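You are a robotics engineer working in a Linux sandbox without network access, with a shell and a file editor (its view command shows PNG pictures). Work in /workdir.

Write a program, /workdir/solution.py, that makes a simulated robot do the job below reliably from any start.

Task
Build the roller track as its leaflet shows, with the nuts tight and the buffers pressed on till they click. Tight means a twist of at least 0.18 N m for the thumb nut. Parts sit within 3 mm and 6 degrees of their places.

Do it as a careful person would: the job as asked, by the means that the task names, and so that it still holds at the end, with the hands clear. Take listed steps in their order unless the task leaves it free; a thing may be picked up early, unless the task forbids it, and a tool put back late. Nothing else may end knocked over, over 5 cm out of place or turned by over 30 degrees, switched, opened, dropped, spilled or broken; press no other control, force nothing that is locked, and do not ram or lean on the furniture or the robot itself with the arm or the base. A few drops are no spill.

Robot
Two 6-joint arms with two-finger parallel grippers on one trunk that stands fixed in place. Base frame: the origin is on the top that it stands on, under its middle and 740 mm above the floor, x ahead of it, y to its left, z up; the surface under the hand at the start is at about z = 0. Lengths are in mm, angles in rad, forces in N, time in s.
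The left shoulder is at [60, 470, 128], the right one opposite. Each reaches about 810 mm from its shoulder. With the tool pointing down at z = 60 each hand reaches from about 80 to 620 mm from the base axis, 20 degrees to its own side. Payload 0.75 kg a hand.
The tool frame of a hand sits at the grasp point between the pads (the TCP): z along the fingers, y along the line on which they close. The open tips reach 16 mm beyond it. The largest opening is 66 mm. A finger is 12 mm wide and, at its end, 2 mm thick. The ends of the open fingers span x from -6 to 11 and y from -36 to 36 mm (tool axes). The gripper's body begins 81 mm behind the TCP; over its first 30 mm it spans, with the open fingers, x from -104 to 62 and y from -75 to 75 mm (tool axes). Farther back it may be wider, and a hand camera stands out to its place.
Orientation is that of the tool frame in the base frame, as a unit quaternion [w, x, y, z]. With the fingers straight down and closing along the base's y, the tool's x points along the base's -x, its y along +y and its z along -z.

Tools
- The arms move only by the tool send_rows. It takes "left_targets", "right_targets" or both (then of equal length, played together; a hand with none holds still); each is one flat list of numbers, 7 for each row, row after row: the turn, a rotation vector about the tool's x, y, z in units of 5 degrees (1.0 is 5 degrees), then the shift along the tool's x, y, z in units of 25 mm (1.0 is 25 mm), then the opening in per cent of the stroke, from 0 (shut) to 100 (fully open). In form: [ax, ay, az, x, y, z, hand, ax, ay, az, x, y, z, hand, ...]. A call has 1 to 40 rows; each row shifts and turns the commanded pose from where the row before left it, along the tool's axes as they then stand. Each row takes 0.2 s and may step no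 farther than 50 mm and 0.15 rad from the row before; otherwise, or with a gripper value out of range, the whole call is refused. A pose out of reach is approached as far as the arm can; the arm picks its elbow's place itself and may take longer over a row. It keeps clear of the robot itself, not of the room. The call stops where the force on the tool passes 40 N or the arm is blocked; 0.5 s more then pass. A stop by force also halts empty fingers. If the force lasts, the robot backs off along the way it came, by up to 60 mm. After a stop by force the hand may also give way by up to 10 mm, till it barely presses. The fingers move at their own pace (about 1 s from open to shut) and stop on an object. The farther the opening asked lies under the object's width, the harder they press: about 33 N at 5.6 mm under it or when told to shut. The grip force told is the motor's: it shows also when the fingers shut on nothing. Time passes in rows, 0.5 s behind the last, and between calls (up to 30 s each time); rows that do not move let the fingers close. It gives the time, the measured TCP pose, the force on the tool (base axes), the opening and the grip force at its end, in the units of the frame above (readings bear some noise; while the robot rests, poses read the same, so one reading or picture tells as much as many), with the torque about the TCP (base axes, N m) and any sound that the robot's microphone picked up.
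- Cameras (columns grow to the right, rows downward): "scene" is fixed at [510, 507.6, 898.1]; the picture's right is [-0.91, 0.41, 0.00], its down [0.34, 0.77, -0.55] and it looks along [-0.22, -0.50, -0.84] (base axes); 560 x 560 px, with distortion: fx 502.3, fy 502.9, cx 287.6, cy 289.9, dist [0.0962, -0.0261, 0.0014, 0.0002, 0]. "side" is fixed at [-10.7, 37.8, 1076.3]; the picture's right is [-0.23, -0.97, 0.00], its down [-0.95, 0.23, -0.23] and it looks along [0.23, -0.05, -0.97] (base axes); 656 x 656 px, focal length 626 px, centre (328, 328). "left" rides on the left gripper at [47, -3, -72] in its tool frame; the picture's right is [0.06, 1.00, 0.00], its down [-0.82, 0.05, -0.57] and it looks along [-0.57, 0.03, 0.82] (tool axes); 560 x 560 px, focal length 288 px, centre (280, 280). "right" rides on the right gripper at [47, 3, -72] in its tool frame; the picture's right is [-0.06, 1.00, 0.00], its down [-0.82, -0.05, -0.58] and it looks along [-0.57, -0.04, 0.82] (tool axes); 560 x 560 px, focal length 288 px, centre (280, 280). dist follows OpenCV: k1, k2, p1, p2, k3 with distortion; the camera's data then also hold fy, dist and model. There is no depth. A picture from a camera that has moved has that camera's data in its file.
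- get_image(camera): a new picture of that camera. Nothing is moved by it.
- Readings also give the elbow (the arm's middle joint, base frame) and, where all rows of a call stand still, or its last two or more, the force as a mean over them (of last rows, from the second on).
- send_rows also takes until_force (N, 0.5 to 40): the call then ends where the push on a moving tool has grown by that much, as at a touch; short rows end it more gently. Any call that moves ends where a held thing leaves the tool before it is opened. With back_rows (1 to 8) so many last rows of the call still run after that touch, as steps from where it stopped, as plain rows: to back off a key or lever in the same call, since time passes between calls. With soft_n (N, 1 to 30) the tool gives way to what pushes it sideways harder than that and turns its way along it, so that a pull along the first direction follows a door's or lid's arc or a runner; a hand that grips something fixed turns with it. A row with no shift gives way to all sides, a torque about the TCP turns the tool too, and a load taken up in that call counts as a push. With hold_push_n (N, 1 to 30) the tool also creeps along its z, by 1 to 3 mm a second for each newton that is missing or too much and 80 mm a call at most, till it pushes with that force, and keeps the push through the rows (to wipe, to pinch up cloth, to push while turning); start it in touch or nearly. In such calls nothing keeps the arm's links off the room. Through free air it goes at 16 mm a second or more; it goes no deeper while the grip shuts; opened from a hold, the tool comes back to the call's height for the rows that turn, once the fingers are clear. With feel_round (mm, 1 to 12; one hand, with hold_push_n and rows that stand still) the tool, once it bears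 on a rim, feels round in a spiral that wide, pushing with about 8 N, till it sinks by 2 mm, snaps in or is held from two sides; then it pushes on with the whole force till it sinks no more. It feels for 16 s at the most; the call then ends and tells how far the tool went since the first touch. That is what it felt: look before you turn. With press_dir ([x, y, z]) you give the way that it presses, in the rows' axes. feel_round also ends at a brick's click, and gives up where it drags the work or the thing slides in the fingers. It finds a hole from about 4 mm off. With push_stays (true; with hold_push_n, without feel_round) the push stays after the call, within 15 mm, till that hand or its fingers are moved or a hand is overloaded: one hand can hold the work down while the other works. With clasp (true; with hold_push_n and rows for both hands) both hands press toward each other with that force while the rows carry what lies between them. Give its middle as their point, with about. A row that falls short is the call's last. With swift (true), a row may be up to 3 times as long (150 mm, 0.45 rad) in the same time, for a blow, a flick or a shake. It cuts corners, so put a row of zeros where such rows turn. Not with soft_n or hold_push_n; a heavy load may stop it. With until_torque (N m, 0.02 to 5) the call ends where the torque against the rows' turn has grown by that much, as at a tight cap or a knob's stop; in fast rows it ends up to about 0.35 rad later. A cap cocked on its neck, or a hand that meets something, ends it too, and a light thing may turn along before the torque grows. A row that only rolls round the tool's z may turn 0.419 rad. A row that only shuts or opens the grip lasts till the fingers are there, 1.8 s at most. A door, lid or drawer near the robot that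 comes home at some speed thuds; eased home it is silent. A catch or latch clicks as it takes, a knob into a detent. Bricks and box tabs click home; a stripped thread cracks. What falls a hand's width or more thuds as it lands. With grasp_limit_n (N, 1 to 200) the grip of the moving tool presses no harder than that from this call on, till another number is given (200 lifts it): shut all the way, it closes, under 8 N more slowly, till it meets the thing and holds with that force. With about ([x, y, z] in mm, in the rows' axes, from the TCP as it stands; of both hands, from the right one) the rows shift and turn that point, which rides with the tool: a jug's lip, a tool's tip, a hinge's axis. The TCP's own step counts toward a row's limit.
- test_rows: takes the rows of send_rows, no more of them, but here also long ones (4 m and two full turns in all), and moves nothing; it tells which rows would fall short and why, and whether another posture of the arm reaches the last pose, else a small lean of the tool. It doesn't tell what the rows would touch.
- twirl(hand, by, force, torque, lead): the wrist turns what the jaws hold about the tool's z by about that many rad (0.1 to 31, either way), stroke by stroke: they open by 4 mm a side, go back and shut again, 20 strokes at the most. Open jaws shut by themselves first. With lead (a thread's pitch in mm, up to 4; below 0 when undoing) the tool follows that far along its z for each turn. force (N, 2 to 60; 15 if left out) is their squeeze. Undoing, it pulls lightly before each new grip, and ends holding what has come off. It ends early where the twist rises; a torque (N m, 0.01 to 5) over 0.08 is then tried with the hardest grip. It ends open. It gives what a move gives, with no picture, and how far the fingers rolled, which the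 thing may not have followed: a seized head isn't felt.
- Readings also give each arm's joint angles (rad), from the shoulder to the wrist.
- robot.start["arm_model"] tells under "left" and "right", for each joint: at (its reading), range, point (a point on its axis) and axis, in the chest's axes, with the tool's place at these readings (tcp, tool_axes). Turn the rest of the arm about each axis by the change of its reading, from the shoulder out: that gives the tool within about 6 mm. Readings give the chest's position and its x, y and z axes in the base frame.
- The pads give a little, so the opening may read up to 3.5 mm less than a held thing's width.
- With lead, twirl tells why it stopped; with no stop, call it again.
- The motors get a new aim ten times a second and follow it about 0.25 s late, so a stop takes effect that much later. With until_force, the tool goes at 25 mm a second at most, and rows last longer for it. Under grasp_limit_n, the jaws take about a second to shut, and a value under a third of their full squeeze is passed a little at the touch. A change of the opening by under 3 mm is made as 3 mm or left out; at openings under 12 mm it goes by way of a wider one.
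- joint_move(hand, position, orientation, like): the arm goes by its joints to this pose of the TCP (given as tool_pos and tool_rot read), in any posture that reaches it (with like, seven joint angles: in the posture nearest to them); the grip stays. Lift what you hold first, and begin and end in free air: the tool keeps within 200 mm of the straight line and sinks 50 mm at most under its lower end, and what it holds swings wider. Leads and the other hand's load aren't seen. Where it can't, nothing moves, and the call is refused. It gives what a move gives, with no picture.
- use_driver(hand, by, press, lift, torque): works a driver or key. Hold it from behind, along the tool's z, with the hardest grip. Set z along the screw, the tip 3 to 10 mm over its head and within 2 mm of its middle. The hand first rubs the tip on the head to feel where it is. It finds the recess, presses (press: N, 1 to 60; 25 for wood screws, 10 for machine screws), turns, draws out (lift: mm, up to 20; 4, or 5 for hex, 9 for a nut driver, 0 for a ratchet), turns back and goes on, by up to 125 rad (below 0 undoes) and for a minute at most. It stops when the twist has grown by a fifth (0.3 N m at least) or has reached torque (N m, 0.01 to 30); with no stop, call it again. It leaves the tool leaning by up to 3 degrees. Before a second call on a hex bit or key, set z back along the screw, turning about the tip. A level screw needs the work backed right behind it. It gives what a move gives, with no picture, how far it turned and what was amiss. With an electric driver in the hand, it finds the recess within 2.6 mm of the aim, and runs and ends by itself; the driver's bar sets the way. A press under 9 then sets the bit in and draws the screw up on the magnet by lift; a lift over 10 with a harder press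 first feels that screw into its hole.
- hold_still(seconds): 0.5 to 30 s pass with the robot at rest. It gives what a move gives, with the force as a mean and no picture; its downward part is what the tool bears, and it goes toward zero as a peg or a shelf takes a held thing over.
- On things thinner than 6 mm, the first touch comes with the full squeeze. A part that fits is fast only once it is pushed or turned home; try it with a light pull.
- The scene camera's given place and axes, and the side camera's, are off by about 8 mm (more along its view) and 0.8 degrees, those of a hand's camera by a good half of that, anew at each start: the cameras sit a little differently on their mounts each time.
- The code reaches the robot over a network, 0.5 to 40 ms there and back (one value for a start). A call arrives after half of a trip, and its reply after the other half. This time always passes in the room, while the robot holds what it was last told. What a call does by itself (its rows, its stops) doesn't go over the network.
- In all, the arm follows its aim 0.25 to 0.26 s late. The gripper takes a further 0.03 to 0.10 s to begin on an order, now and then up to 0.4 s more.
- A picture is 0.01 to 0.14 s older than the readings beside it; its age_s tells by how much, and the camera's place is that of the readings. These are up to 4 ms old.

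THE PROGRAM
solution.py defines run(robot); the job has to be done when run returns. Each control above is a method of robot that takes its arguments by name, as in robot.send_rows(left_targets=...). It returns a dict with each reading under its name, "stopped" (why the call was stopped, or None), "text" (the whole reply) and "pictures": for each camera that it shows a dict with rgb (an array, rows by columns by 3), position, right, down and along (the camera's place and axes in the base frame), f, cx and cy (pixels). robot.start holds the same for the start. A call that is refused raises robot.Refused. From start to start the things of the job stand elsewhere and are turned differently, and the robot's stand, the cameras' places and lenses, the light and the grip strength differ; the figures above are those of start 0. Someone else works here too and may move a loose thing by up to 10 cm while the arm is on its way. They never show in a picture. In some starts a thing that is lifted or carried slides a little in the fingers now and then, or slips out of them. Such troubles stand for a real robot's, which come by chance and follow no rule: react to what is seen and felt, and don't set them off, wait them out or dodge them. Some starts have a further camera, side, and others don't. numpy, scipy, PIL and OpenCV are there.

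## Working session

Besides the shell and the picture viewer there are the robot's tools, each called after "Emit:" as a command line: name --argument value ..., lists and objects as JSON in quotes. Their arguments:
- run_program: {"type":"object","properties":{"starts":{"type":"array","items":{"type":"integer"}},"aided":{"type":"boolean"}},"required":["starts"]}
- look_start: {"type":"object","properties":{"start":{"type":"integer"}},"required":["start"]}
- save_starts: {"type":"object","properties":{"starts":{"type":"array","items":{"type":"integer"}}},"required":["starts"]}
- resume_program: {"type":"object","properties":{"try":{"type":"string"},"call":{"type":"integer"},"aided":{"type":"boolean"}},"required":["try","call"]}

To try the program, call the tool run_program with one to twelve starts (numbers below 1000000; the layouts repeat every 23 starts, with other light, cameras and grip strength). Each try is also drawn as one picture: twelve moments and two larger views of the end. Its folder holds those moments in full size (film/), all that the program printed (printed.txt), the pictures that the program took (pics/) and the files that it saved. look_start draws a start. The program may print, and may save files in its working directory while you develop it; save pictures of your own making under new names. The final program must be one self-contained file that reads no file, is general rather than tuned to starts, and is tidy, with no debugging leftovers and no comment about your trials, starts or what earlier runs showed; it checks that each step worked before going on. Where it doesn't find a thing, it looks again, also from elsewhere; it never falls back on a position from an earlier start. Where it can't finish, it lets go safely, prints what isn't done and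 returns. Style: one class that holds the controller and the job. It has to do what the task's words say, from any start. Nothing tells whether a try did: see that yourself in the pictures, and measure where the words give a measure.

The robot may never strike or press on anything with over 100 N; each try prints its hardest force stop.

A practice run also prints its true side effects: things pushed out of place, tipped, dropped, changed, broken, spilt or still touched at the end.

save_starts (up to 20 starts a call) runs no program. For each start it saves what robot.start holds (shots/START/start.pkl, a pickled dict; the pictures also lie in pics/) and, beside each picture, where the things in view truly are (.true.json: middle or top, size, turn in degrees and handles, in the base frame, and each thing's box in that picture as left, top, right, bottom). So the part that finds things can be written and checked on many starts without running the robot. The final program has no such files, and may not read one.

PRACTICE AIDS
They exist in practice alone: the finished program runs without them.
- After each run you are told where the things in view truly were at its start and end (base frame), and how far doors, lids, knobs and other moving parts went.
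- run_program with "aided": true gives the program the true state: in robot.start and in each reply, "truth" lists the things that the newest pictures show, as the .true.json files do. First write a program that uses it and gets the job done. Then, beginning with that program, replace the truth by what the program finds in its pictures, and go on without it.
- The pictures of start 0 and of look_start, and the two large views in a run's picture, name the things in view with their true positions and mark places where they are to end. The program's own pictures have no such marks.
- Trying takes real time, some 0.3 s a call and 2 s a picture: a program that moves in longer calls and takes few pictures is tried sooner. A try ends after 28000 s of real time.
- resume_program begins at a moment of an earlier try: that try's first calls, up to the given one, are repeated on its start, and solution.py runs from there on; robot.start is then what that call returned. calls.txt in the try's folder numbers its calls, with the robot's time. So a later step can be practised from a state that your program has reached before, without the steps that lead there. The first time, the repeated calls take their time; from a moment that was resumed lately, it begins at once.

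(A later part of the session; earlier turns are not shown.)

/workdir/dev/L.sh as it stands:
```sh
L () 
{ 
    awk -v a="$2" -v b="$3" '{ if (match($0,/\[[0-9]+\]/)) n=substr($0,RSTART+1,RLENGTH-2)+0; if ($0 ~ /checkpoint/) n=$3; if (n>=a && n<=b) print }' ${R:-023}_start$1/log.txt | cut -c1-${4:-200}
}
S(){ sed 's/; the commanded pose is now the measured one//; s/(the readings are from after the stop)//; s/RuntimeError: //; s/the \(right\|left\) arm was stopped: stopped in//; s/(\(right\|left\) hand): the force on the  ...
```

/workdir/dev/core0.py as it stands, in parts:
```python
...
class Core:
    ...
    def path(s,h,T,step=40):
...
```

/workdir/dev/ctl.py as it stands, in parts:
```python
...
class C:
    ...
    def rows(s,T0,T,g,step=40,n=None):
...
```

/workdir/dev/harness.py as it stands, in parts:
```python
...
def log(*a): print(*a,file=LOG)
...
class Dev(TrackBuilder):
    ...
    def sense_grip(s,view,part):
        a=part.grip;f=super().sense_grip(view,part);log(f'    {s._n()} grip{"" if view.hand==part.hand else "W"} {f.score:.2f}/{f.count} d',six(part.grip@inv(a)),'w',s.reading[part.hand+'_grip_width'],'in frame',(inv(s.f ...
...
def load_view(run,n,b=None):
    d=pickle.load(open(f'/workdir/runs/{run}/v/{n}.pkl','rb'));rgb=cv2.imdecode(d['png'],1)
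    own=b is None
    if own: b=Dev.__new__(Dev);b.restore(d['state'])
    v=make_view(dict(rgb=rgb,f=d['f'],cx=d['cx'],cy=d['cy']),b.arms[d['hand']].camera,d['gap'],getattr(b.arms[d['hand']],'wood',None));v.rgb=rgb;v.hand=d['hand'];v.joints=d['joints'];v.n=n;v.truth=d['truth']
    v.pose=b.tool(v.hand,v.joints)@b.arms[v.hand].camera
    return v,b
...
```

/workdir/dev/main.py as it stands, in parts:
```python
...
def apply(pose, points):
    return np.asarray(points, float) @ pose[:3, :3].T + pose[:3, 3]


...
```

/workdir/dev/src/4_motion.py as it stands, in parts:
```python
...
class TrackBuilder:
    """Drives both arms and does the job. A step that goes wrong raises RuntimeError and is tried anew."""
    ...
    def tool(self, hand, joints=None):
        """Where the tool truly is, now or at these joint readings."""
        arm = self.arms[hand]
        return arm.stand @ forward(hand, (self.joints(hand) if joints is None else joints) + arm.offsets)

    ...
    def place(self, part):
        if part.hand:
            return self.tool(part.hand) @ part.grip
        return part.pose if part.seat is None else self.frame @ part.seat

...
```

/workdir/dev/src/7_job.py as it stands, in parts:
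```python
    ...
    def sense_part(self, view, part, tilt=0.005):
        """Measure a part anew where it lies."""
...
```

Emit:
run_program --starts '[117,119,121,122,128,129,133,134,135,136]' --aided true

```text
start 117: the program ran to its end; ended at 1448 s after 962 calls; force stops 0; side effects: none; picture: runs/028_start117/film.png
truly, at the start (base frame, mm): track frame middle [275.0, -65.0, 38.0], turned -84.0 degrees; steel roller middle [341.0, 239.0, 22.0], turned -2.0 degrees; steel roller middle [429.0, 236.0, 22.0], turned -2.0 degrees; brake roller middle [297.0, 241.0, 22.0], turned -2.0 degrees; steel roller middle [517.0, 233.0, 22.0], turned -2.0 degrees; steel roller middle [385.0, 238.0, 22.0], turned -2.0 degrees; brake roller middle [473.0, 234.0, 22.0], turned -2.0 degrees; guide rail middle [428.0, -70.0, 9.0], turned -91.0 degrees; guide rail middle [473.0, -78.0, 9.0], turned -91.0 degrees; stop plate middle [423.0, -337.0, 45.0], turned -89.0 degrees; route flag middle [426.0, -444.0, 66.0], turned -89.0 degrees; rubber buffer middle [57.0, -118.0, 11.0], turned 32.0 degrees; thumb nut middle [336.0, -425.0, 9.0], turned 165.0 degrees; thumb nut middle [612.0, -388.0, 9.0], turned -89.0 degrees; rubber buffer middle [267.0, -286.0, 11.0], turned 77.0 degrees; thumb nut middle [525.0, -489.0, 9.0], turned 102.0 degrees
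truly, at the end (base frame, mm): track frame middle [275.0, -65.0, 38.0], turned -84.0 degrees; steel roller middle [279.0, -106.0, 43.0], turned -84.0 degrees; steel roller middle [265.0, 32.0, 43.0], turned -84.0 degrees; brake roller middle [285.0, -151.0, 43.0], turned 96.0 degrees; steel roller middle [261.0, 78.0, 43.0], turned -84.0 degrees; steel roller middle [275.0, -60.0, 43.0], turned -84.0 degrees; brake roller middle [270.0, -14.0, 43.0], turned 96.0 degrees; guide rail middle [194.0, -46.0, 59.0], turned 96.0 degrees; guide rail middle [349.0, -30.0, 59.0], turned -84.0 degrees; stop plate middle [291.0, -219.0, 55.0], turned -174.0 degrees; route flag middle [367.0, -184.0, 110.0], turned 96.0 degrees; rubber buffer middle [321.0, -193.0, 52.0], turned -62.0 degrees; thumb nut middle [359.0, -121.0, 77.0], turned -140.0 degrees; thumb nut middle [185.0, 47.0, 77.0], turned 107.0 degrees; rubber buffer middle [257.0, -199.0, 52.0], turned -75.0 degrees; thumb nut middle [341.0, 62.0, 77.0], turned 83.0 degrees
trying again: the buffer or the frame has shifted

start 119: the program ran to its end; ended at 1325 s after 869 calls; force stops 0; side effects: none; picture: runs/028_start119/film.png
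truly, at the start (base frame, mm): track frame middle [276.0, -14.0, 38.0], turned -89.0 degrees; steel roller middle [240.0, 284.0, 22.0], turned 12.0 degrees; steel roller middle [326.0, 301.0, 22.0], turned 12.0 degrees; brake roller middle [197.0, 275.0, 22.0], turned 12.0 degrees; steel roller middle [412.0, 319.0, 22.0], turned 12.0 degrees; steel roller middle [283.0, 292.0, 22.0], turned 12.0 degrees; brake roller middle [369.0, 310.0, 22.0], turned 12.0 degrees; guide rail middle [402.0, -19.0, 9.0], turned -93.0 degrees; guide rail middle [458.0, -48.0, 9.0], turned 85.0 degrees; stop plate middle [395.0, -314.0, 45.0], turned -76.0 degrees; route flag middle [420.0, -418.0, 66.0], turned -76.0 degrees; rubber buffer middle [498.0, -406.0, 11.0], turned 48.0 degrees; thumb nut middle [123.0, -6.0, 9.0], turned 27.0 degrees; thumb nut middle [81.0, -110.0, 9.0], turned -133.0 degrees; rubber buffer middle [419.0, -523.0, 11.0], turned -136.0 degrees; thumb nut middle [290.0, -273.0, 9.0], turned 141.0 degrees
truly, at the end (base frame, mm): track frame middle [276.0, -14.0, 38.0], turned -89.0 degrees; steel roller middle [277.0, -55.0, 43.0], turned -89.0 degrees; steel roller middle [276.0, 83.0, 43.0], turned 91.0 degrees; brake roller middle [277.0, -100.0, 43.0], turned -89.0 degrees; steel roller middle [276.0, 129.0, 43.0], turned 91.0 degrees; steel roller middle [276.0, -9.0, 43.0], turned -89.0 degrees; brake roller middle [276.0, 37.0, 43.0], turned -89.0 degrees; guide rail middle [198.0, 14.0, 59.0], turned -89.0 degrees; guide rail middle [355.0, 16.0, 59.0], turned 91.0 degrees; stop plate middle [279.0, -168.0, 55.0], turned -179.0 degrees; route flag middle [356.0, -141.0, 110.0], turned -89.0 degrees; rubber buffer middle [246.0, -146.0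, 52.0], turned -60.0 degrees; thumb nut middle [197.0, 106.0, 77.0], turned -146.0 degrees; thumb nut middle [199.0, -78.0, 77.0], turned -125.0 degrees; rubber buffer middle [310.0, -145.0, 52.0], turned -134.0 degrees; thumb nut middle [355.0, -77.0, 77.0], turned -180.0 degrees
trying again: the thumb nut or the frame has shifted

start 121: the program ran to its end; ended at 1534 s after 1047 calls; force stops 0; side effects: none; picture: runs/028_start121/film.png
truly, at the start (base frame, mm): track frame middle [287.0, -65.0, 38.0], turned -91.0 degrees; steel roller middle [354.0, 253.0, 22.0], turned -9.0 degrees; steel roller middle [441.0, 239.0, 22.0], turned -9.0 degrees; brake roller middle [311.0, 259.0, 22.0], turned -9.0 degrees; steel roller middle [528.0, 226.0, 22.0], turned -9.0 degrees; steel roller middle [398.0, 246.0, 22.0], turned -9.0 degrees; brake roller middle [485.0, 232.0, 22.0], turned -9.0 degrees; guide rail middle [414.0, -69.0, 9.0], turned -87.0 degrees; guide rail middle [503.0, -121.0, 9.0], turned -89.0 degrees; stop plate middle [380.0, -343.0, 45.0], turned -64.0 degrees; route flag middle [426.0, -440.0, 66.0], turned -64.0 degrees; rubber buffer middle [335.0, -562.0, 11.0], turned 109.0 degrees; thumb nut middle [279.0, -342.0, 9.0], turned -121.0 degrees; thumb nut middle [115.0, -338.0, 9.0], turned 40.0 degrees; rubber buffer middle [530.0, -392.0, 11.0], turned 72.0 degrees; thumb nut middle [244.0, -435.0, 9.0], turned 89.0 degrees
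truly, at the end (base frame, mm): track frame middle [288.0, -65.0, 38.0], turned -91.0 degrees; steel roller middle [286.0, -106.0, 43.0], turned -91.0 degrees; steel roller middle [290.0, 32.0, 43.0], turned -91.0 degrees; brake roller middle [286.0, -152.0, 43.0], turned 89.0 degrees; steel roller middle [292.0, 78.0, 43.0], turned -91.0 degrees; steel roller middle [288.0, -60.0, 43.0], turned -91.0 degrees; brake roller middle [289.0, -14.0, 43.0], turned 89.0 degrees; guide rail middle [366.0, -38.0, 59.0], turned -91.0 degrees; guide rail middle [210.0, -36.0, 59.0], turned 88.0 degrees; stop plate middle [285.0, -220.0, 55.0], turned -1.0 degrees; route flag middle [364.0, -194.0, 110.0], turned 89.0 degrees; rubber buffer middle [253.0, -196.0, 52.0], turned -179.0 degrees; thumb nut middle [364.0, -131.0, 77.0], turned -75.0 degrees; thumb nut middle [368.0, 53.0, 77.0], turned 103.0 degrees; rubber buffer middle [317.0, -198.0, 52.0], turned 156.0 degrees; thumb nut middle [212.0, 57.0, 77.0], turned -137.0 degrees
trying again: the steel roller lies differently than planned for
trying again: no way to bring the steel roller to its place

start 122: the program ran to its end; ended at 651 s after 397 calls; force stops 0; side effects: none; picture: runs/028_start122/film.png
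truly, at the start (base frame, mm): track frame middle [293.0, -76.0, 38.0], turned -88.0 degrees; steel roller middle [176.0, 272.0, 22.0], turned -8.0 degrees; steel roller middle [264.0, 259.0, 22.0], turned -8.0 degrees; brake roller middle [133.0, 278.0, 22.0], turned -8.0 degrees; steel roller middle [351.0, 247.0, 22.0], turned -8.0 degrees; steel roller middle [220.0, 266.0, 22.0], turned -8.0 degrees; brake roller middle [307.0, 253.0, 22.0], turned -8.0 degrees; guide rail middle [428.0, -42.0, 9.0], turned -92.0 degrees; guide rail middle [476.0, -38.0, 9.0], turned 91.0 degrees; stop plate middle [438.0, -334.0, 45.0], turned -94.0 degrees; route flag middle [430.0, -441.0, 66.0], turned -94.0 degrees; rubber buffer middle [100.0, -220.0, 11.0], turned -119.0 degrees; thumb nut middle [145.0, -73.0, 9.0], turned -151.0 degrees; thumb nut middle [300.0, -493.0, 9.0], turned 54.0 degrees; rubber buffer middle [242.0, -328.0, 11.0], turned 152.0 degrees; thumb nut middle [340.0, -343.0, 9.0], turned 0.0 degrees
truly, at the end (base frame, mm): track frame middle [293.0, -76.0, 38.0], turned -88.0 degrees; steel roller middle [288.0, 67.0, 43.0], turned 92.0 degrees; steel roller middle [292.0, -71.0, 43.0], turned -88.0 degrees; brake roller middle [292.0, -25.0, 43.0], turned -88.0 degrees; steel roller middle [293.0, -117.0, 43.0], turned -88.0 degrees; steel roller middle [289.0, 21.0, 44.0], turned -88.0 degrees; brake roller middle [296.0, -163.0, 43.0], turned 92.0 degrees; guide rail middle [428.0, -42.0, 9.0], turned -92.0 degrees; guide rail middle [476.0, -38.0, 9.0], turned 91.0 degrees; stop plate middle [108.0, 63.0, 39.0], turned -180.0 degrees; route flag middle [444.0, -442.0, 66.0], turned -94.0 degrees; rubber buffer middle [330.0, -207.0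, 52.0], turned -80.0 degrees; thumb nut middle [145.0, -73.0, 9.0], turned -151.0 degrees; thumb nut middle [300.0, -493.0, 9.0], turned 54.0 degrees; rubber buffer middle [266.0, -209.0, 52.0], turned -44.0 degrees; thumb nut middle [340.0, -343.0, 9.0], turned 0.0 degrees
trying again: the stop plate lies differently than planned for
trying again: the stop plate lies differently than planned for
trying again: the stop plate lies differently than planned for
trying again: the stop plate lies differently than planned for
trying again: the stop plate lies differently than planned for
trying again: the stop plate or the frame has shifted
trying again: no way to bring the stop plate to its place
trying again: no way to bring the stop plate to its place
trying again: no way to bring the stop plate to its place
trying again: no way to bring the stop plate to its place
trying again: no way to bring the stop plate to its place
trying again: no way to bring the stop plate to its place
trying again: no way to bring the stop plate to its place
trying again: no way to bring the stop plate to its place
giving up: a stop plate couldn't be fitted
not done: 1 x stop plate
not done: 2 x rail
not done: 4 x thumb nut
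not done: 1 x flag

start 128: the program ran to its end; ended at 1565 s after 996 calls; force stops 0; side effects: none; picture: runs/028_start128/film.png
truly, at the start (base frame, mm): track frame middle [292.0, -108.0, 38.0], turned -89.0 degrees; steel roller middle [320.0, 173.0, 22.0], turned 2.0 degrees; steel roller middle [408.0, 176.0, 22.0], turned 2.0 degrees; brake roller middle [276.0, 171.0, 22.0], turned 2.0 degrees; steel roller middle [496.0, 179.0, 22.0], turned 2.0 degrees; steel roller middle [364.0, 174.0, 22.0], turned 2.0 degrees; brake roller middle [452.0, 178.0, 22.0], turned 2.0 degrees; guide rail middle [435.0, -66.0, 9.0], turned -86.0 degrees; guide rail middle [492.0, -136.0, 9.0], turned -88.0 degrees; stop plate middle [440.0, -418.0, 45.0], turned -109.0 degrees; route flag middle [406.0, -520.0, 66.0], turned -109.0 degrees; rubber buffer middle [314.0, -330.0, 11.0], turned -175.0 degrees; thumb nut middle [276.0, -426.0, 9.0], turned 53.0 degrees; thumb nut middle [318.0, -570.0, 9.0], turned -177.0 degrees; rubber buffer middle [220.0, -482.0, 11.0], turned 117.0 degrees; thumb nut middle [98.0, -179.0, 9.0], turned -39.0 degrees
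truly, at the end (base frame, mm): track frame middle [292.0, -108.0, 38.0], turned -89.0 degrees; steel roller middle [292.0, -148.0, 43.0], turned -89.0 degrees; steel roller middle [291.0, -10.0, 43.0], turned -89.0 degrees; brake roller middle [294.0, -194.0, 43.0], turned 91.0 degrees; steel roller middle [290.0, 35.0, 43.0], turned 91.0 degrees; steel roller middle [291.0, -102.0, 43.0], turned -89.0 degrees; brake roller middle [292.0, -57.0, 43.0], turned 91.0 degrees; guide rail middle [214.0, -81.0, 59.0], turned 91.0 degrees; guide rail middle [370.0, -78.0, 59.0], turned -89.0 degrees; stop plate middle [295.0, -262.0, 55.0], turned -179.0 degrees; route flag middle [374.0, -234.0, 110.0], turned -89.0 degrees; rubber buffer middle [263.0, -240.0, 52.0], turned -75.0 degrees; thumb nut middle [371.0, -170.0, 77.0], turned 139.0 degrees; thumb nut middle [212.0, 11.0, 77.0], turned -73.0 degrees; rubber buffer middle [327.0, -239.0, 52.0], turned -111.0 degrees; thumb nut middle [215.0, -173.0, 77.0], turned -40.0 degrees
trying again: the left arm was stopped: stopped in row 5 (left hand): the held thing left the tool; the commanded pose is now the measured one
trying again: the left arm was stopped: stopped in row 7 (left hand): the held thing left the tool; the commanded pose is now the measured one
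trying again: the stop plate lies differently than planned for
trying again: the stop plate lies differently than planned for
trying again: the stop plate lies differently than planned for
trying again: the stop plate lies differently than planned for
trying again: the stop plate lies differently than planned for
trying again: the stop plate lies differently than planned for
trying again: the right arm was stopped: stopped in row 7 (right hand): the held thing left the tool; the commanded pose is now the measured one
trying again: the left arm was stopped: stopped in row 1 (left hand): the held thing left the tool; the commanded pose is now the measured one
trying again: the flag lies differently than planned for

start 129: the program ran to its end; ended at 1217 s after 734 calls; force stops 0; side effects: none; picture: runs/028_start129/film.png
truly, at the start (base frame, mm): track frame middle [279.0, -34.0, 38.0], turned -97.0 degrees; steel roller middle [287.0, 294.0, 22.0], turned -6.0 degrees; steel roller middle [374.0, 284.0, 22.0], turned -6.0 degrees; brake roller middle [243.0, 299.0, 22.0], turned -6.0 degrees; steel roller middle [462.0, 275.0, 22.0], turned -6.0 degrees; steel roller middle [330.0, 289.0, 22.0], turned -6.0 degrees; brake roller middle [418.0, 279.0, 22.0], turned -6.0 degrees; guide rail middle [420.0, -1.0, 9.0], turned -91.0 degrees; guide rail middle [465.0, -85.0, 9.0], turned -91.0 degrees; stop plate middle [408.0, -337.0, 45.0], turned -92.0 degrees; route flag middle [404.0, -444.0, 66.0], turned -92.0 degrees; rubber buffer middle [119.0, -15.0, 11.0], turned 69.0 degrees; thumb nut middle [264.0, -276.0, 9.0], turned 124.0 degrees; thumb nut middle [142.0, -340.0, 9.0], turned -27.0 degrees; rubber buffer middle [525.0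, -286.0, 11.0], turned 81.0 degrees; thumb nut middle [297.0, -421.0, 9.0], turned -106.0 degrees
truly, at the end (base frame, mm): track frame middle [279.0, -34.0, 38.0], turned -97.0 degrees; steel roller middle [281.0, -28.0, 43.0], turned -97.0 degrees; steel roller middle [292.0, 63.0, 43.0], turned -97.0 degrees; brake roller middle [269.0, -119.0, 43.0], turned 83.0 degrees; steel roller middle [299.0, 109.0, 43.0], turned -97.0 degrees; steel roller middle [274.0, -74.0, 43.0], turned -97.0 degrees; brake roller middle [286.0, 17.0, 43.0], turned -97.0 degrees; guide rail middle [361.0, -15.0, 59.0], turned -97.0 degrees; guide rail middle [206.0, 4.0, 59.0], turned -97.0 degrees; stop plate middle [260.0, -187.0, 55.0], turned 173.0 degrees; route flag middle [403.0, -444.0, 66.0], turned -92.0 degrees; rubber buffer middle [230.0, -160.0, 52.0], turned 166.0 degrees; thumb nut middle [348.0, -107.0, 77.0], turned 152.0 degrees; thumb nut middle [153.0, -342.0, 11.0], turned -39.0 degrees; rubber buffer middle [294.0, -168.0, 52.0], turned -68.0 degrees; thumb nut middle [297.0, -421.0, 9.0], turned -106.0 degrees
trying again: the rail isn't where it was
trying again: the right arm was stopped: stopped in row 5 (right hand): the held thing left the tool; the commanded pose is now the measured one
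trying again: the thumb nut isn't where it was
trying again: the thumb nut isn't where it was
trying again: the thumb nut isn't where it was
trying again: the thumb nut isn't where it was
trying again: the thumb nut isn't where it was
trying again: the thumb nut isn't where it was
trying again: the thumb nut isn't where it was
trying again: the thumb nut isn't where it was
trying again: the thumb nut isn't where it was
trying again: the thumb nut isn't where it was
trying again: the thumb nut isn't where it was
trying again: no way to bring the thumb nut to its place
trying again: no way to bring the thumb nut to its place
giving up: a thumb nut couldn't be fitted
not done: 3 x thumb nut
not done: 1 x flag

start 133: the program ran to its end; ended at 1380 s after 933 calls; force stops 0; side effects: none; picture: runs/028_start133/film.png
truly, at the start (base frame, mm): track frame middle [183.0, -52.0, 38.0], turned -97.0 degrees; steel roller middle [173.0, 279.0, 22.0], turned -14.0 degrees; steel roller middle [259.0, 258.0, 22.0], turned -14.0 degrees; brake roller middle [131.0, 290.0, 22.0], turned -14.0 degrees; steel roller middle [344.0, 237.0, 22.0], turned -14.0 degrees; steel roller middle [216.0, 269.0, 22.0], turned -14.0 degrees; brake roller middle [301.0, 248.0, 22.0], turned -14.0 degrees; guide rail middle [332.0, -19.0, 9.0], turned 88.0 degrees; guide rail middle [497.0, 26.0, 9.0], turned -93.0 degrees; stop plate middle [410.0, -262.0, 45.0], turned -91.0 degrees; route flag middle [408.0, -369.0, 66.0], turned -91.0 degrees; rubber buffer middle [128.0, -289.0, 11.0], turned 180.0 degrees; thumb nut middle [343.0, -211.0, 9.0], turned 142.0 degrees; thumb nut middle [522.0, -298.0, 9.0], turned -47.0 degrees; rubber buffer middle [557.0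, -492.0, 11.0], turned 84.0 degrees; thumb nut middle [228.0, -370.0, 9.0], turned -112.0 degrees
truly, at the end (base frame, mm): track frame middle [182.0, -52.0, 38.0], turned -97.0 degrees; steel roller middle [195.0, 44.0, 43.0], turned -97.0 degrees; steel roller middle [178.0, -93.0, 43.0], turned -97.0 degrees; brake roller middle [188.0, -1.0, 43.0], turned -97.0 degrees; steel roller middle [201.0, 90.0, 43.0], turned 83.0 degrees; steel roller middle [183.0, -47.0, 43.0], turned -97.0 degrees; brake roller middle [172.0, -138.0, 43.0], turned -97.0 degrees; guide rail middle [263.0, -34.0, 59.0], turned 83.0 degrees; guide rail middle [108.0, -14.0, 59.0], turned -97.0 degrees; stop plate middle [163.0, -205.0, 55.0], turned 173.0 degrees; route flag middle [245.0, -188.0, 110.0], turned -97.0 degrees; rubber buffer middle [198.0, -187.0, 52.0], turned 171.0 degrees; thumb nut middle [252.0, -125.0, 77.0], turned -100.0 degrees; thumb nut middle [120.0, 77.0, 77.0], turned 158.0 degrees; rubber buffer middle [134.0, -179.0, 52.0], turned -8.0 degrees; thumb nut middle [274.0, 58.0, 77.0], turned -55.0 degrees

start 134: the program ran to its end; ended at 1369 s after 917 calls; force stops 0; side effects: none; picture: runs/028_start134/film.png
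truly, at the start (base frame, mm): track frame middle [288.0, -26.0, 38.0], turned -91.0 degrees; steel roller middle [216.0, 301.0, 22.0], turned -17.0 degrees; steel roller middle [300.0, 275.0, 22.0], turned -17.0 degrees; brake roller middle [174.0, 314.0, 22.0], turned -17.0 degrees; steel roller middle [384.0, 248.0, 22.0], turned -17.0 degrees; steel roller middle [258.0, 288.0, 22.0], turned -17.0 degrees; brake roller middle [342.0, 261.0, 22.0], turned -17.0 degrees; guide rail middle [427.0, -11.0, 9.0], turned -89.0 degrees; guide rail middle [478.0, -52.0, 9.0], turned -88.0 degrees; stop plate middle [397.0, -361.0, 45.0], turned -71.0 degrees; route flag middle [432.0, -462.0, 66.0], turned -71.0 degrees; rubber buffer middle [620.0, -321.0, 11.0], turned -18.0 degrees; thumb nut middle [373.0, -240.0, 9.0], turned -130.0 degrees; thumb nut middle [297.0, -395.0, 9.0], turned -7.0 degrees; rubber buffer middle [184.0, -386.0, 11.0], turned 86.0 degrees; thumb nut middle [131.0, -77.0, 9.0], turned 125.0 degrees
truly, at the end (base frame, mm): track frame middle [288.0, -26.0, 38.0], turned -91.0 degrees; steel roller middle [290.0, 117.0, 43.0], turned 89.0 degrees; steel roller middle [290.0, -21.0, 43.0], turned -91.0 degrees; brake roller middle [290.0, 25.0, 43.0], turned -91.0 degrees; steel roller middle [287.0, -67.0, 43.0], turned -91.0 degrees; steel roller middle [291.0, 71.0, 43.0], turned -91.0 degrees; brake roller middle [287.0, -112.0, 43.0], turned 89.0 degrees; guide rail middle [367.0, 1.0, 59.0], turned -91.0 degrees; guide rail middle [211.0, 3.0, 59.0], turned 89.0 degrees; stop plate middle [287.0, -180.0, 55.0], turned -1.0 degrees; route flag middle [366.0, -154.0, 110.0], turned -91.0 degrees; rubber buffer middle [255.0, -157.0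, 52.0], turned -102.0 degrees; thumb nut middle [366.0, -90.0, 77.0], turned -121.0 degrees; thumb nut middle [212.0, 96.0, 77.0], turned -50.0 degrees; rubber buffer middle [319.0, -158.0, 52.0], turned -88.0 degrees; thumb nut middle [210.0, -88.0, 77.0], turned 47.0 degrees

start 135: the program ran to its end; ended at 1378 s after 932 calls; force stops 0; side effects: none; picture: runs/028_start135/film.png
truly, at the start (base frame, mm): track frame middle [246.0, -82.0, 38.0], turned -88.0 degrees; steel roller middle [215.0, 294.0, 22.0], turned 22.0 degrees; steel roller middle [296.0, 328.0, 22.0], turned 22.0 degrees; brake roller middle [174.0, 278.0, 22.0], turned 22.0 degrees; steel roller middle [378.0, 361.0, 22.0], turned 22.0 degrees; steel roller middle [256.0, 311.0, 22.0], turned 22.0 degrees; brake roller middle [337.0, 344.0, 22.0], turned 22.0 degrees; guide rail middle [417.0, -46.0, 9.0], turned -95.0 degrees; guide rail middle [467.0, -54.0, 9.0], turned -90.0 degrees; stop plate middle [427.0, -303.0, 45.0], turned -101.0 degrees; route flag middle [406.0, -408.0, 66.0], turned -101.0 degrees; rubber buffer middle [54.0, -277.0, 11.0], turned -92.0 degrees; thumb nut middle [117.0, -99.0, 9.0], turned -18.0 degrees; thumb nut middle [317.0, -384.0, 9.0], turned -133.0 degrees; rubber buffer middle [298.0, -449.0, 11.0], turned -28.0 degrees; thumb nut middle [212.0, -346.0, 9.0], turned 86.0 degrees
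truly, at the end (base frame, mm): track frame middle [246.0, -82.0, 38.0], turned -88.0 degrees; steel roller middle [248.0, -123.0, 43.0], turned -88.0 degrees; steel roller middle [243.0, 16.0, 43.0], turned -88.0 degrees; brake roller middle [249.0, -168.0, 43.0], turned 92.0 degrees; steel roller middle [242.0, 61.0, 43.0], turned 92.0 degrees; steel roller middle [246.0, -77.0, 43.0], turned -88.0 degrees; brake roller middle [243.0, -30.0, 43.0], turned -88.0 degrees; guide rail middle [166.0, -55.0, 59.0], turned 92.0 degrees; guide rail middle [323.0, -50.0, 59.0], turned -88.0 degrees; stop plate middle [251.0, -236.0, 55.0], turned -178.0 degrees; route flag middle [329.0, -207.0, 110.0], turned -88.0 degrees; rubber buffer middle [218.0, -214.0, 52.0], turned -15.0 degrees; thumb nut middle [170.0, -148.0, 77.0], turned 62.0 degrees; thumb nut middle [326.0, -143.0, 77.0], turned -74.0 degrees; rubber buffer middle [282.0, -212.0, 52.0], turned -90.0 degrees; thumb nut middle [164.0, 36.0, 77.0], turned -167.0 degrees

start 136: the program ran to its end; ended at 1468 s after 984 calls; force stops 0; side effects: none; picture: runs/028_start136/film.png
truly, at the start (base frame, mm): track frame middle [285.0, -37.0, 38.0], turned -86.0 degrees; steel roller middle [225.0, 291.0, 22.0], turned 27.0 degrees; steel roller middle [304.0, 330.0, 22.0], turned 27.0 degrees; brake roller middle [186.0, 271.0, 22.0], turned 27.0 degrees; steel roller middle [382.0, 370.0, 22.0], turned 27.0 degrees; steel roller middle [264.0, 310.0, 22.0], turned 27.0 degrees; brake roller middle [343.0, 350.0, 22.0], turned 27.0 degrees; guide rail middle [414.0, -6.0, 9.0], turned -91.0 degrees; guide rail middle [478.0, 23.0, 9.0], turned -95.0 degrees; stop plate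 middle [416.0, -337.0, 45.0], turned -61.0 degrees; route flag middle [467.0, -431.0, 66.0], turned -61.0 degrees; rubber buffer middle [199.0, -394.0, 11.0], turned -65.0 degrees; thumb nut middle [133.0, -97.0, 9.0], turned -122.0 degrees; thumb nut middle [425.0, -221.0, 9.0], turned 111.0 degrees; rubber buffer middle [236.0, -283.0, 11.0], turned 76.0 degrees; thumb nut middle [288.0, -286.0, 9.0], turned -12.0 degrees
truly, at the end (base frame, mm): track frame middle [285.0, -37.0, 38.0], turned -86.0 degrees; steel roller middle [289.0, -77.0, 43.0], turned -86.0 degrees; steel roller middle [279.0, 60.0, 43.0], turned -86.0 degrees; brake roller middle [289.0, -123.0, 43.0], turned 94.0 degrees; steel roller middle [276.0, 107.0, 43.0], turned 94.0 degrees; steel roller middle [285.0, -32.0, 43.0], turned -86.0 degrees; brake roller middle [282.0, 15.0, 43.0], turned -87.0 degrees; guide rail middle [205.0, -13.0, 59.0], turned -86.0 degrees; guide rail middle [361.0, -4.0, 59.0], turned -87.0 degrees; stop plate middle [295.0, -191.0, 55.0], turned 4.0 degrees; route flag middle [372.0, -160.0, 110.0], turned -86.0 degrees; rubber buffer middle [325.0, -166.0, 52.0], turned -109.0 degrees; thumb nut middle [211.0, -105.0, 77.0], turned -29.0 degrees; thumb nut middle [367.0, -96.0, 77.0], turned 49.0 degrees; rubber buffer middle [261.0, -170.0, 52.0], turned -166.0 degrees; thumb nut middle [200.0, 79.0, 77.0], turned -56.0 degrees
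trying again: the thumb nut isn't where it was
```

```bash
cd /workdir/runs; . ../dev/L.sh; R=028; grep -n "checkpoint.*stop plate" 028_start122/log.txt | head -3; L 122 335 400 | S | cut -c1-170
```

```text
173:== checkpoint 335 t=536.2 real=868 cpu=146 stop plate
177:== checkpoint 338 t=545.4 real=881 cpu=149 stop plate
183:== checkpoint 344 t=555.5 real=898 cpu=152 stop plate
    [335] frame 0.87/402 d [ 0.2 -0.  -0.4  0.  -0.1  0. ]
== checkpoint 335 t=536.2 stop plate
  plan stop plate at [ 437. -335.   45.] right cost 0.5 tilt 0 direct
    [338] part 0.91/44 True d [ -0.1 -22.8  -1.9  -0.3  -2.5  -0.1]
  !! mishap [338] the stop plate lies differently than planned for ['advance:1722', 'pick:1478', 'grasp:1457']
== checkpoint 338 t=545.4 stop plate
  plan stop plate at [ 437. -358.   43.] right cost 0.5 tilt 0 direct
    [340] part 0.87/43 True d [-0.1 -0.  -0.   0.   0.   0.1]
    [342] settle 2x miss [ 0.6 -0.4  1.1] rot [-0.3 -0.1  0.2] F [0.3, -0.5, 3.3]
    [343] part 0.90/52 True d [ 3.6 18.7 -1.4 -0.5 -2.5 -0.1]
  !! mishap [343] the stop plate lies differently than planned for ['advance:1722', 'pick:1478', 'grasp:1457']
== checkpoint 344 t=555.5 stop plate
  plan stop plate at [ 440. -339.   42.] right cost 0.5 tilt 0 direct
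    [347] part 0.89/52 True d [ 1.2 -0.5  0.3 -0.3 -1.5 -0. ]
    [349] settle 2x miss [-0.8 -0.4  0.8] rot [-0.4 -0.   0.1] F [0.7, 0.3, 1.6]
    [350] part 0.92/41 True d [ -0.4 -20.5  -0.8  -0.3  -1.6  -0.1]
  !! mishap [350] the stop plate lies differently than planned for ['advance:1722', 'pick:1478', 'grasp:1457']
== checkpoint 351 t=566.3 stop plate
  plan stop plate at [ 441. -360.   41.] right cost 0.6 tilt 0 direct
    [354] part 0.79/47 True d [-0.1  0.   0.  -0.  -0.   0. ]
    [356] settle 2x miss [-0.3 -0.1  0.6] rot [-0.5  0.2 -0. ] F [1.0, 0.8, 0.5]
    [357] part 0.88/52 True d [ 3.  18.2 -1.  -0.4 -2.  -0.1]
  !! mishap [357] the stop plate lies differently than planned for ['advance:1722', 'pick:1478', 'grasp:1457']
== checkpoint 358 t=575.1 stop plate
  plan stop plate at [ 444. -342.   40.] right cost 0.6 tilt 0 direct
    [361] part 0.76/52 True d [ 1.5 -1.4 -0.1 -0.1 -2.   0.1]
    [363] settle 2x miss [-0.9  0.4 -0. ] rot [-0.5  0.4  0.1] F [0.9, 0.8, 2.7]
    [364] part 0.89/41 True d [ -0.1 -20.3  -0.1  -0.1  -1.7  -0.1]
  !! mishap [364] the stop plate lies differently than planned for ['advance:1722', 'pick:1478', 'grasp:1457']
== checkpoint 365 t=585.2 stop plate
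  plan stop plate at [ 446. -364.   40.] right cost 0.8 tilt 0 direct
    [368] part 0.70/45 True d [ 0.   0.   0.1 -0.   0.   0.1]
    [374] settle 6x miss [-0.2  0.2 -0.4] rot [ 0.7  0.  -0.1] F [-4.0, -0.9, -1.8]
    [375] part 0.81/45 True d [ 0.3 -0.2 -0.3 -0.  -0.2 -0.2]
    [379] settle 4x miss [0.1 0.1 2.6] rot [-0.1  0.2 -0. ] F [-0.4, 0.0, 2.1]
    [384] witness at [-64. 210. 188.]
    [385] grip 0.90/55 d [-39.   -0.5  -3.   -0.4   0.1   0.1] w 5.4 in frame [155.   41.5 115.6]
    [385] frame 0.88/188 d [ 0.2 -0.4  0.4 -0.1  0.1  0.1]
    [386] frame 0.85/396 d [-0.5  0.8  0.1  0.1  0.1 -0.1]
    [386] gripW 0.82/96 d [11.1 -0.3 -3.2  0.7 -0.8 -0.2] w 5.4 in frame [155.3  30.6 118.8]
  !! mishap [386] the stop plate or the frame has shifted ['advance:1725', 'set_in:1544', 'sense_held:1522']
== checkpoint 386 t=611.5 stop plate
  !! mishap [386] no way to bring the stop plate to its place ['advance:1720', 'plan:1376']
== checkpoint 386 t=611.5 stop plate
  !! mishap [386] no way to bring the stop plate to its place ['advance:1720', 'plan:1376']
== checkpoint 386 t=611.5 stop plate
  !! mishap [386] no way to bring the stop plate to its place ['advance:1720', 'plan:1376']
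== checkpoint 386 t=611.5 stop plate
  !! mishap [386] no way to bring the stop plate to its place ['advance:1720', 'plan:1376']
== checkpoint 386 t=611.5 stop plate
  !! mishap [386] no way to bring the stop plate to its place ['advance:1720', 'plan:1376']
== checkpoint 386 t=611.5 stop plate
  !! mishap [386] no way to bring the stop plate to its place ['advance:1720', 'plan:1376']
== checkpoint 386 t=611.5 stop plate
  !! mishap [386] no way to bring the stop plate to its place ['advance:1720', 'plan:1376']
== checkpoint 386 t=611.5 stop plate
  !! mishap [386] no way to bring the stop plate to its place ['advance:1720', 'plan:1376']
Traceback (most recent call last):
  File "solution.py", line 1871, in mount
    try: super().mount(name,seat)
         ~~~~~~~~~~~~~^^^^^^^^^^^
  File "solution.py", line 1751, in mount
    raise RuntimeError(f"a {name} couldn't be fitted")
a stop plate couldn't be fitted

FINISH  ['rail', 'rail', 'stop plate', 'flag', 'thumb nut', 'thumb nut', 'thumb nut', 'thumb nut']
    [389] grip 0.93/61 d [-0.  -0.2  1.9  2.5 -0.   0.2] w 5.4 in frame [-144.8 -178.6  104.6]
    [390] settle 1x miss [-0.2  0.6 -0.5] rot [-0.4  0.5  0.4] F [-0.5, 1.5, 0.5]
    [391] lower True F [0.2, 1.5, -0.7] h 0.3
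    [391] home True F [0.2, 1.5, -0.7] h 0.3
    [395] part 0.87/72 True d [-0.1  3.4 -5.5 -0.4 -0.3 -0.2]
== checkpoint 397 t=650.8 end
```

```bash
cd /workdir/dev; cat show.py; export OMP_NUM_THREADS=1; K=1 C=3 python show.py 028_start122 338 340 343
```

```text
"""show.py run n n ... : overlays of frame and parts on saved views"""
from harness import *
run=sys.argv[1];ims=[];k=float(os.environ.get('K',.9));crop=os.environ.get('C')
for n in map(int,sys.argv[2:]):
    v,b=load_view(run,n);back=inv(v.pose);items=[(FRAME,back@b.frame,[x for x in b.blockers(v) if x[0] is not FRAME])] if b.frame is not None else []
    items+=[(p.kind.shape,back@b.place(p),b.blockers(v,p)) for p in b.parts]
    im=draw(v,items if not os.environ.get('RAW') else [],v.rgb,k)
    if crop: x0,y0,x1,y1=(int(float(c)*k) for c in crop.split(','));im=im[y0:y1,x0:x1].copy()
    cv2.putText(im,str(n),(4,16),0,.5,(255,255,0),1);ims.append(im)
w=max(1,1600//ims[0].shape[1]);ims+=[ims[0]*0]*(-len(ims)%w if len(ims)>w else 0)
cv2.imwrite('/tmp/a.png',np.vstack([np.hstack(ims[i:i+w]) for i in range(0,len(ims),w)]))Traceback (most recent call last):
  File "/workdir/dev/show.py", line 8, in <module>
    if crop: x0,y0,x1,y1=(int(float(c)*k) for c in crop.split(','));im=im[y0:y1,x0:x1].copy()
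             ^^^^^^^^^^^
ValueError: not enough values to unpack (expected 4, got 1)
```

View /tmp/a.png

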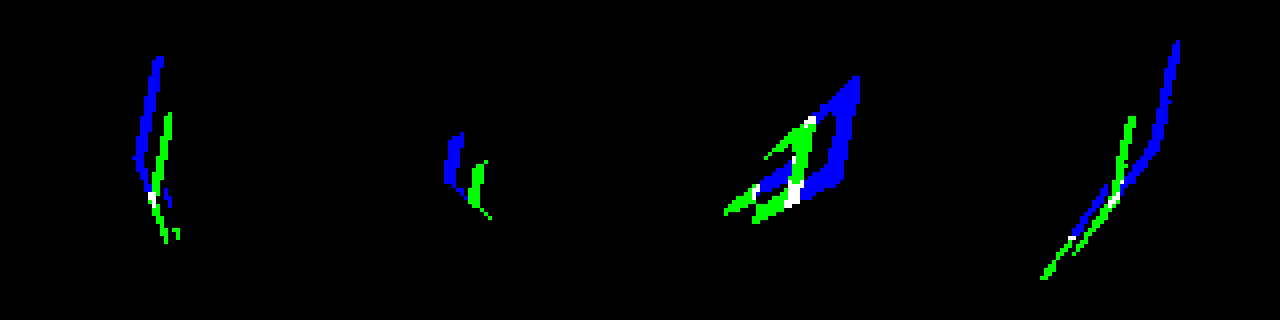

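```bash
cd /workdir/dev; export OMP_NUM_THREADS=1; K=0.95 python show.py 028_start122 338 340 343
```

```text
(no output)
```

View /tmp/a.png

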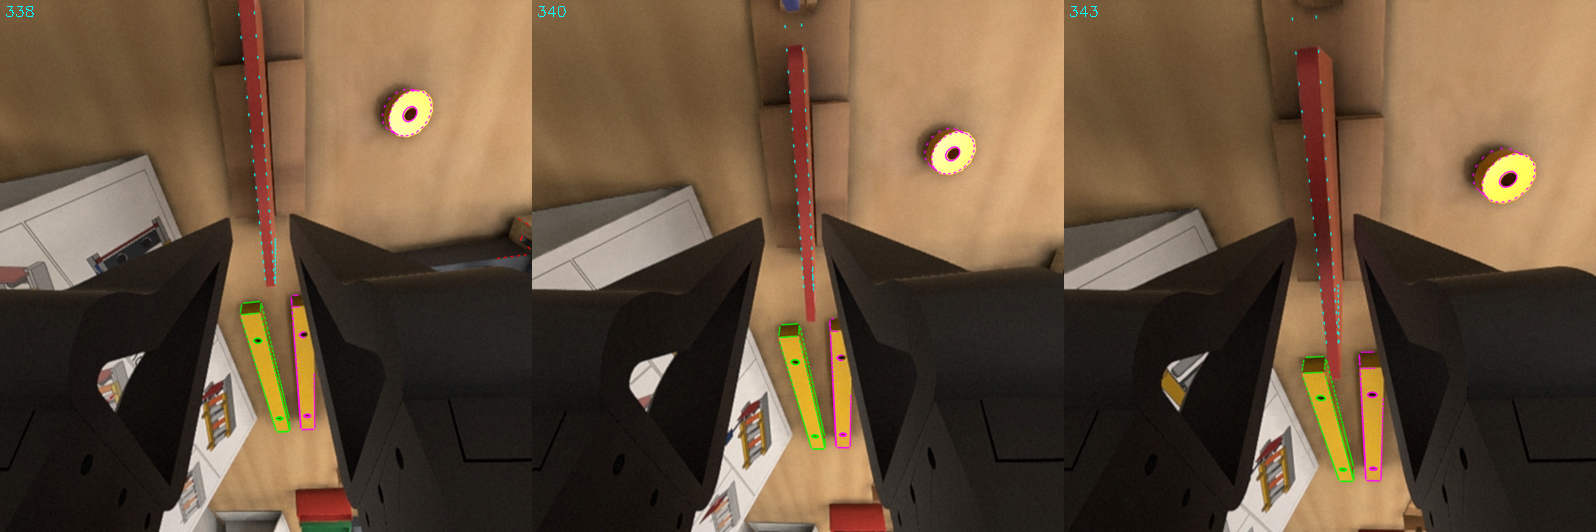

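```bash
cd /workdir/dev; export OMP_NUM_THREADS=1; cat track.py; K=2.8 C=100,40,400,300 python show.py 028_start122 386; cd ../runs; . ../dev/L.sh; R=028; grep -n "left the tool" 028_start129/log.txt | cut -c1-60
```

```text
"""track.py RUN name : when the true place of a thing changed"""
import pickle,sys,os
run,name=sys.argv[1:3];last=None
for n in sorted(int(f[:-4]) for f in os.listdir(f'/workdir/runs/{run}/v')):
    t=pickle.load(open(f'/workdir/runs/{run}/v/{n}.pkl','rb'))['truth'] or []
    c=sorted((*[round(x) for x in e['centre']],round(e.get('yaw',e.get('turn',0)))) for e in t if name in e['name'])
    if c and c!=last and n>=int((sys.argv+[0])[3]) and n<=int((sys.argv+[9999,9999])[4]): print(n,*c,end='; ')
    last=c or last
print()
354:  [617] send_rows {} STOPPED stopped in row 5 (right han
355:  !! mishap [617] RuntimeError: the right arm was stoppe
```

View /tmp/a.png

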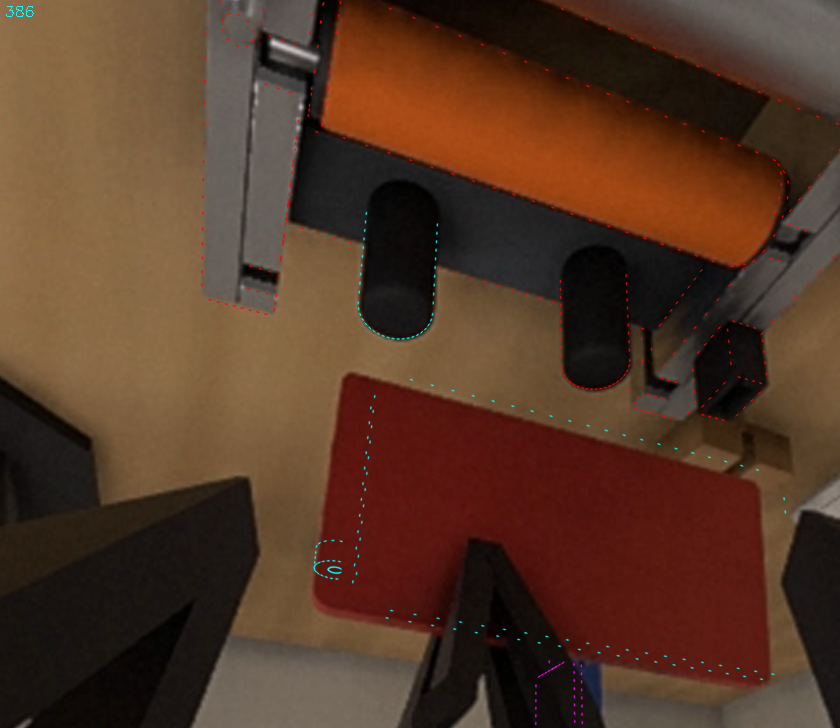

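```bash
cd /workdir/dev; export OMP_NUM_THREADS=1; cat > t60.py <<'E'
"""t60 name part|grip PREFIX... : rerun sense_part / sense_grip on saved views; error against truth in the part's axes"""
from harness import *
import harness,re
harness.log=lambda *a:None
name,what=sys.argv[1:3];rows=[]
for run in sorted(r for p in sys.argv[3:] for r in glob.glob(f'/workdir/runs/{p}*')):
    if not os.path.exists(run+'/log.txt'): continue
    cur=None;run_=os.path.basename(run)
    for l in open(run+'/log.txt'):
        m=re.match(r'== checkpoint \d+ .*cpu=\d+ (.*)',l)
        if m: cur=m[1]
        m=re.match(r'\s+\[(\d+)\] %s \d'%what,l)
        if m and cur==name:
            v,b=load_view(run_,int(m[1]));T=[t for t in v.truth or [] if name.split()[-1] in t['name']]
            c=[p for p in b.parts if p.name==name and not p.done and (p.hand is not None)==(what=='grip')]
            if not T or not c: continue
            p=min(c,key=lambda p:norm(b.place(p)[:3,3]-b.tool(v.hand)[:3,3]));before=b.place(p)
            t=min((np.array(t['centre']) for t in T),key=lambda t:norm(t-before[:3,3]))
            try:
                if what=='grip': f=TrackBuilder.sense_grip(b,v,p)
                else:
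                    got=[];o=b.fit_part;b.fit_part=lambda *a,**k:(got.append(o(*a,**k)),got[-1])[1]
                    try: b.sense_part(v,p)
                    finally: f=got[-1]
                ok=1
            except RuntimeError: ok=0
            e0,e1=apply(inv(before),t),apply(inv(b.place(p)),t);rows.append([*e0,*e1,f.score,f.ends,ok])
            if not ok or norm(e1)>float(os.environ.get('E',4)): print(run_,m[1],ok,'before',e0.round(1),'after',e1.round(1),'%.2f/%d ends %.2f'%(f.score,f.count,f.ends))
r=np.array(rows);print(len(r),'rms before',np.sqrt((r[:,:3]**2).mean(0)),'after',np.sqrt((r[:,3:6]**2).mean(0)),'med',np.median(abs(r[:,3:6]),0),'score',np.percentile(r[:,6],[0,10,50]),'ends',np.percentile(r[:,7],[0,10,50]))
E
ls -d ../runs/02[5-8]*/v | wc -l; time python t60.py "stop plate" part 026 027 028
```

```text
33
026_start70 367 1 before [0.5 2.4 0.3] after [ 0.7  2.5 -5.8] 0.81/56 ends 1.00
026_start70 369 1 before [ 0.5  2.5 -5.9] after [ 0.5  2.1 -5.7] 0.83/53 ends 1.00
026_start72 418 1 before [6.3 7.9 0.1] after [ 6.3  8.2 -0.1] 0.93/50 ends 1.00
026_start72 420 1 before [ 6.3  8.2 -0.1] after [6.4 8.  0.2] 0.91/37 ends 1.00
026_start72 468 1 before [-8.6 -1.6 -0.8] after [-9.9 -1.6  0.2] 0.90/62 ends 0.94
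026_start74 361 1 before [-0.9  0.4  0. ] after [-4.3 -0.8  3.1] 0.80/64 ends 1.00
026_start74 397 1 before [ 3.8  1.2 -1. ] after [ 3.9  1.8 -1. ] 0.81/78 ends 0.80
026_start79 359 1 before [-4.1 -3.4  0.1] after [-4.1 -3.8  0.1] 0.85/50 ends 0.99
026_start79 362 1 before [-4.  -3.8  0. ] after [-4.2 -4.2  0.5] 0.92/46 ends 0.99
026_start79 389 1 before [ 5.  -1.1 -0.4] after [ 4.5 -0.5 -0. ] 0.95/54 ends 0.91
026_start80 398 1 before [ 3.8 -6.9  0.1] after [ 4.1 -6.8  0.1] 0.90/65 ends 0.99
026_start80 400 1 before [ 4.  -6.7  0.1] after [ 3.5 -6.8  0.7] 0.90/58 ends 0.97
026_start85 390 1 before [1.6 3.  0.1] after [3.1 3.8 0.8] 0.90/50 ends 1.00
026_start85 393 1 before [3.2 3.8 1.3] after [3.3 3.5 1.6] 0.93/48 ends 1.00
026_start85 421 1 before [-3.4 -0.3 -0.6] after [-4.2  0.2  0.3] 0.92/62 ends 0.87
027_start100 323 1 before [-3.8  7.4 -0. ] after [-3.5  6.9  0.2] 0.79/52 ends 1.00
027_start100 325 1 before [-3.5  6.9  0.2] after [-3.4  6.9  0.7] 0.85/50 ends 1.00
027_start100 350 1 before [-6.6 -0.5 -1.2] after [-6.9 -1.2  0. ] 0.94/54 ends 0.89
027_start102 335 1 before [-1.2 -4.   0.2] after [-1.2 -4.   0.3] 0.88/52 ends 1.00
027_start102 337 1 before [-1.2 -4.   0.4] after [-1.2 -4.   0.8] 0.86/50 ends 1.00
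027_start104 318 1 before [-2.8  4.2  0.1] after [-2.7  3.8 -0.1] 0.88/42 ends 1.00
027_start104 322 1 before [-2.7  3.8 -0. ] after [-2.6  4.4  0. ] 0.89/32 ends 1.00
027_start109 433 1 before [ 3.3 -0.3  0.3] after [ 2.7 -0.8 -6.2] 0.87/57 ends 1.00
027_start109 435 1 before [ 3.1 -0.8 -5.5] after [-37.2  -1.   -1. ] 0.91/36 ends 1.00
028_start119 317 1 before [-1.3 -4.6  0. ] after [-1.1 -4.1  0.2] 0.79/52 ends 1.00
028_start119 321 1 before [-1.1 -4.1  0.2] after [-1.  -3.9  0.1] 0.90/45 ends 1.00
028_start121 435 1 before [ 4.  -2.9  3.9] after [ 4.  -2.9  4.2] 0.86/46 ends 1.00
028_start122 340 1 before [23.7  0.6  1.7] after [23.8  0.5  1.7] 0.87/43 ends 1.00
028_start122 343 1 before [23.8  0.5  1.7] after [4.9 2.5 3.6] 0.89/52 ends 1.00
028_start122 347 1 before [4.8 2.5 3.4] after [5.3 3.7 3.5] 0.89/52 ends 1.00
028_start122 350 1 before [5.2 3.7 3.2] after [25.6  4.7  4.6] 0.91/41 ends 1.00
028_start122 354 1 before [25.6  4.7  4.5] after [25.6  4.6  4.5] 0.78/47 ends 1.00
028_start122 357 1 before [25.6  4.6  4.5] after [7.1 5.8 5.8] 0.88/52 ends 1.00
028_start122 361 1 before [7.2 5.8 5.8] after [-11.5   7.2   6.2] 0.77/52 ends 1.00
028_start122 364 1 before [8.5 7.2 6.4] after [29.   8.5  7.6] 0.89/41 ends 1.00
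028_start122 368 1 before [28.7  8.5  7.3] after [28.7  8.5  7.3] 0.70/45 ends 1.00
028_start122 375 1 before [28.7  8.5  7.2] after [28.8  8.8  7.7] 0.82/45 ends 1.00
028_start128 386 1 before [-12.6   3.   -0.3] after [-9.5  4.5  0.8] 0.94/50 ends 1.00
028_start128 388 1 before [-9.7  4.5  0.6] after [30.9  6.   1.1] 0.96/36 ends 1.00
028_start128 391 1 before [30.8  6.   1. ] after [30.8  5.9  1.2] 0.86/45 ends 1.00
028_start128 393 1 before [30.8  5.9  1.1] after [-8.3  7.2  2.7] 0.93/52 ends 1.00
028_start128 396 1 before [-28.5   7.2   2.5] after [-8.3  8.4  2.8] 0.92/46 ends 1.00
028_start128 398 1 before [11.6  8.4  3.1] after [11.7  8.3  3.3] 0.88/48 ends 1.00
028_start128 400 1 before [11.7  8.3  3.3] after [-7.3  9.9  4.3] 0.93/52 ends 1.00
028_start128 404 1 before [-7.3  9.9  4.3] after [-7.1 10.8  6. ] 0.87/52 ends 1.00
028_start128 406 1 before [33.  10.8  5.9] after [33.  10.7  5.9] 0.80/41 ends 1.00
028_start128 408 1 before [33.  10.7  5.9] after [-6.6 11.8  5.5] 0.93/52 ends 1.00
028_start128 412 1 before [-6.5 11.8  5.7] after [-6.1 12.5  6.4] 0.80/52 ends 1.00
028_start128 414 1 before [-6.2 12.5  6.7] after [-6.  13.6  6.8] 0.92/50 ends 1.00
028_start128 464 1 before [-3.7 -4.8 -1. ] after [-4.2 -6.6 -0.3] 0.93/54 ends 0.84
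028_start133 353 1 before [ 6. -4.  0.] after [ 6.1 -3.9  0. ] 0.86/42 ends 1.00
028_start133 356 1 before [ 6.1 -3.9  0.1] after [ 6.1 -3.8  0.2] 0.95/50 ends 1.00
028_start134 386 1 before [1.3 7.1 0.3] after [1.2 6.7 0.4] 0.86/42 ends 1.00
028_start134 389 1 before [1.2 6.7 0.4] after [1.2 6.7 0.6] 0.87/38 ends 1.00
028_start134 416 1 before [-5.5 -1.1 -0.6] after [-6.4 -1.2  0.1] 0.95/62 ends 0.97
028_start135 354 1 before [4.4 0.  0. ] after [4.5 0.2 0.1] 0.93/50 ends 1.00
028_start135 359 1 before [4.5 0.2 0.1] after [ 4.5  0.1 -0.1] 0.85/37 ends 1.00
028_start135 383 1 before [ 0.4  4.4 -0.6] after [-1.1  4.1  0.1] 0.95/54 ends 0.93
028_start136 379 1 before [ 1.9  4.1 -0.1] after [ 1.9  4.6 -0. ] 0.87/43 ends 1.00
028_start136 381 1 before [ 1.9  4.6 -0. ] after [ 1.9  4.7 -0.1] 0.89/50 ends 1.00
028_start136 405 1 before [-4.6 -2.1 -0.8] after [-5.1 -2.3 -0.1] 0.95/54 ends 0.94
92 rms before [10.7   4.71  2.52] after [10.6   4.99  2.75] med [3.45 3.06 0.35] score [0.7  0.81 0.9 ] ends [0.8  0.91 1.  ]
real	0m48.281s
user	0m48.070s
sys	0m0.251s
```

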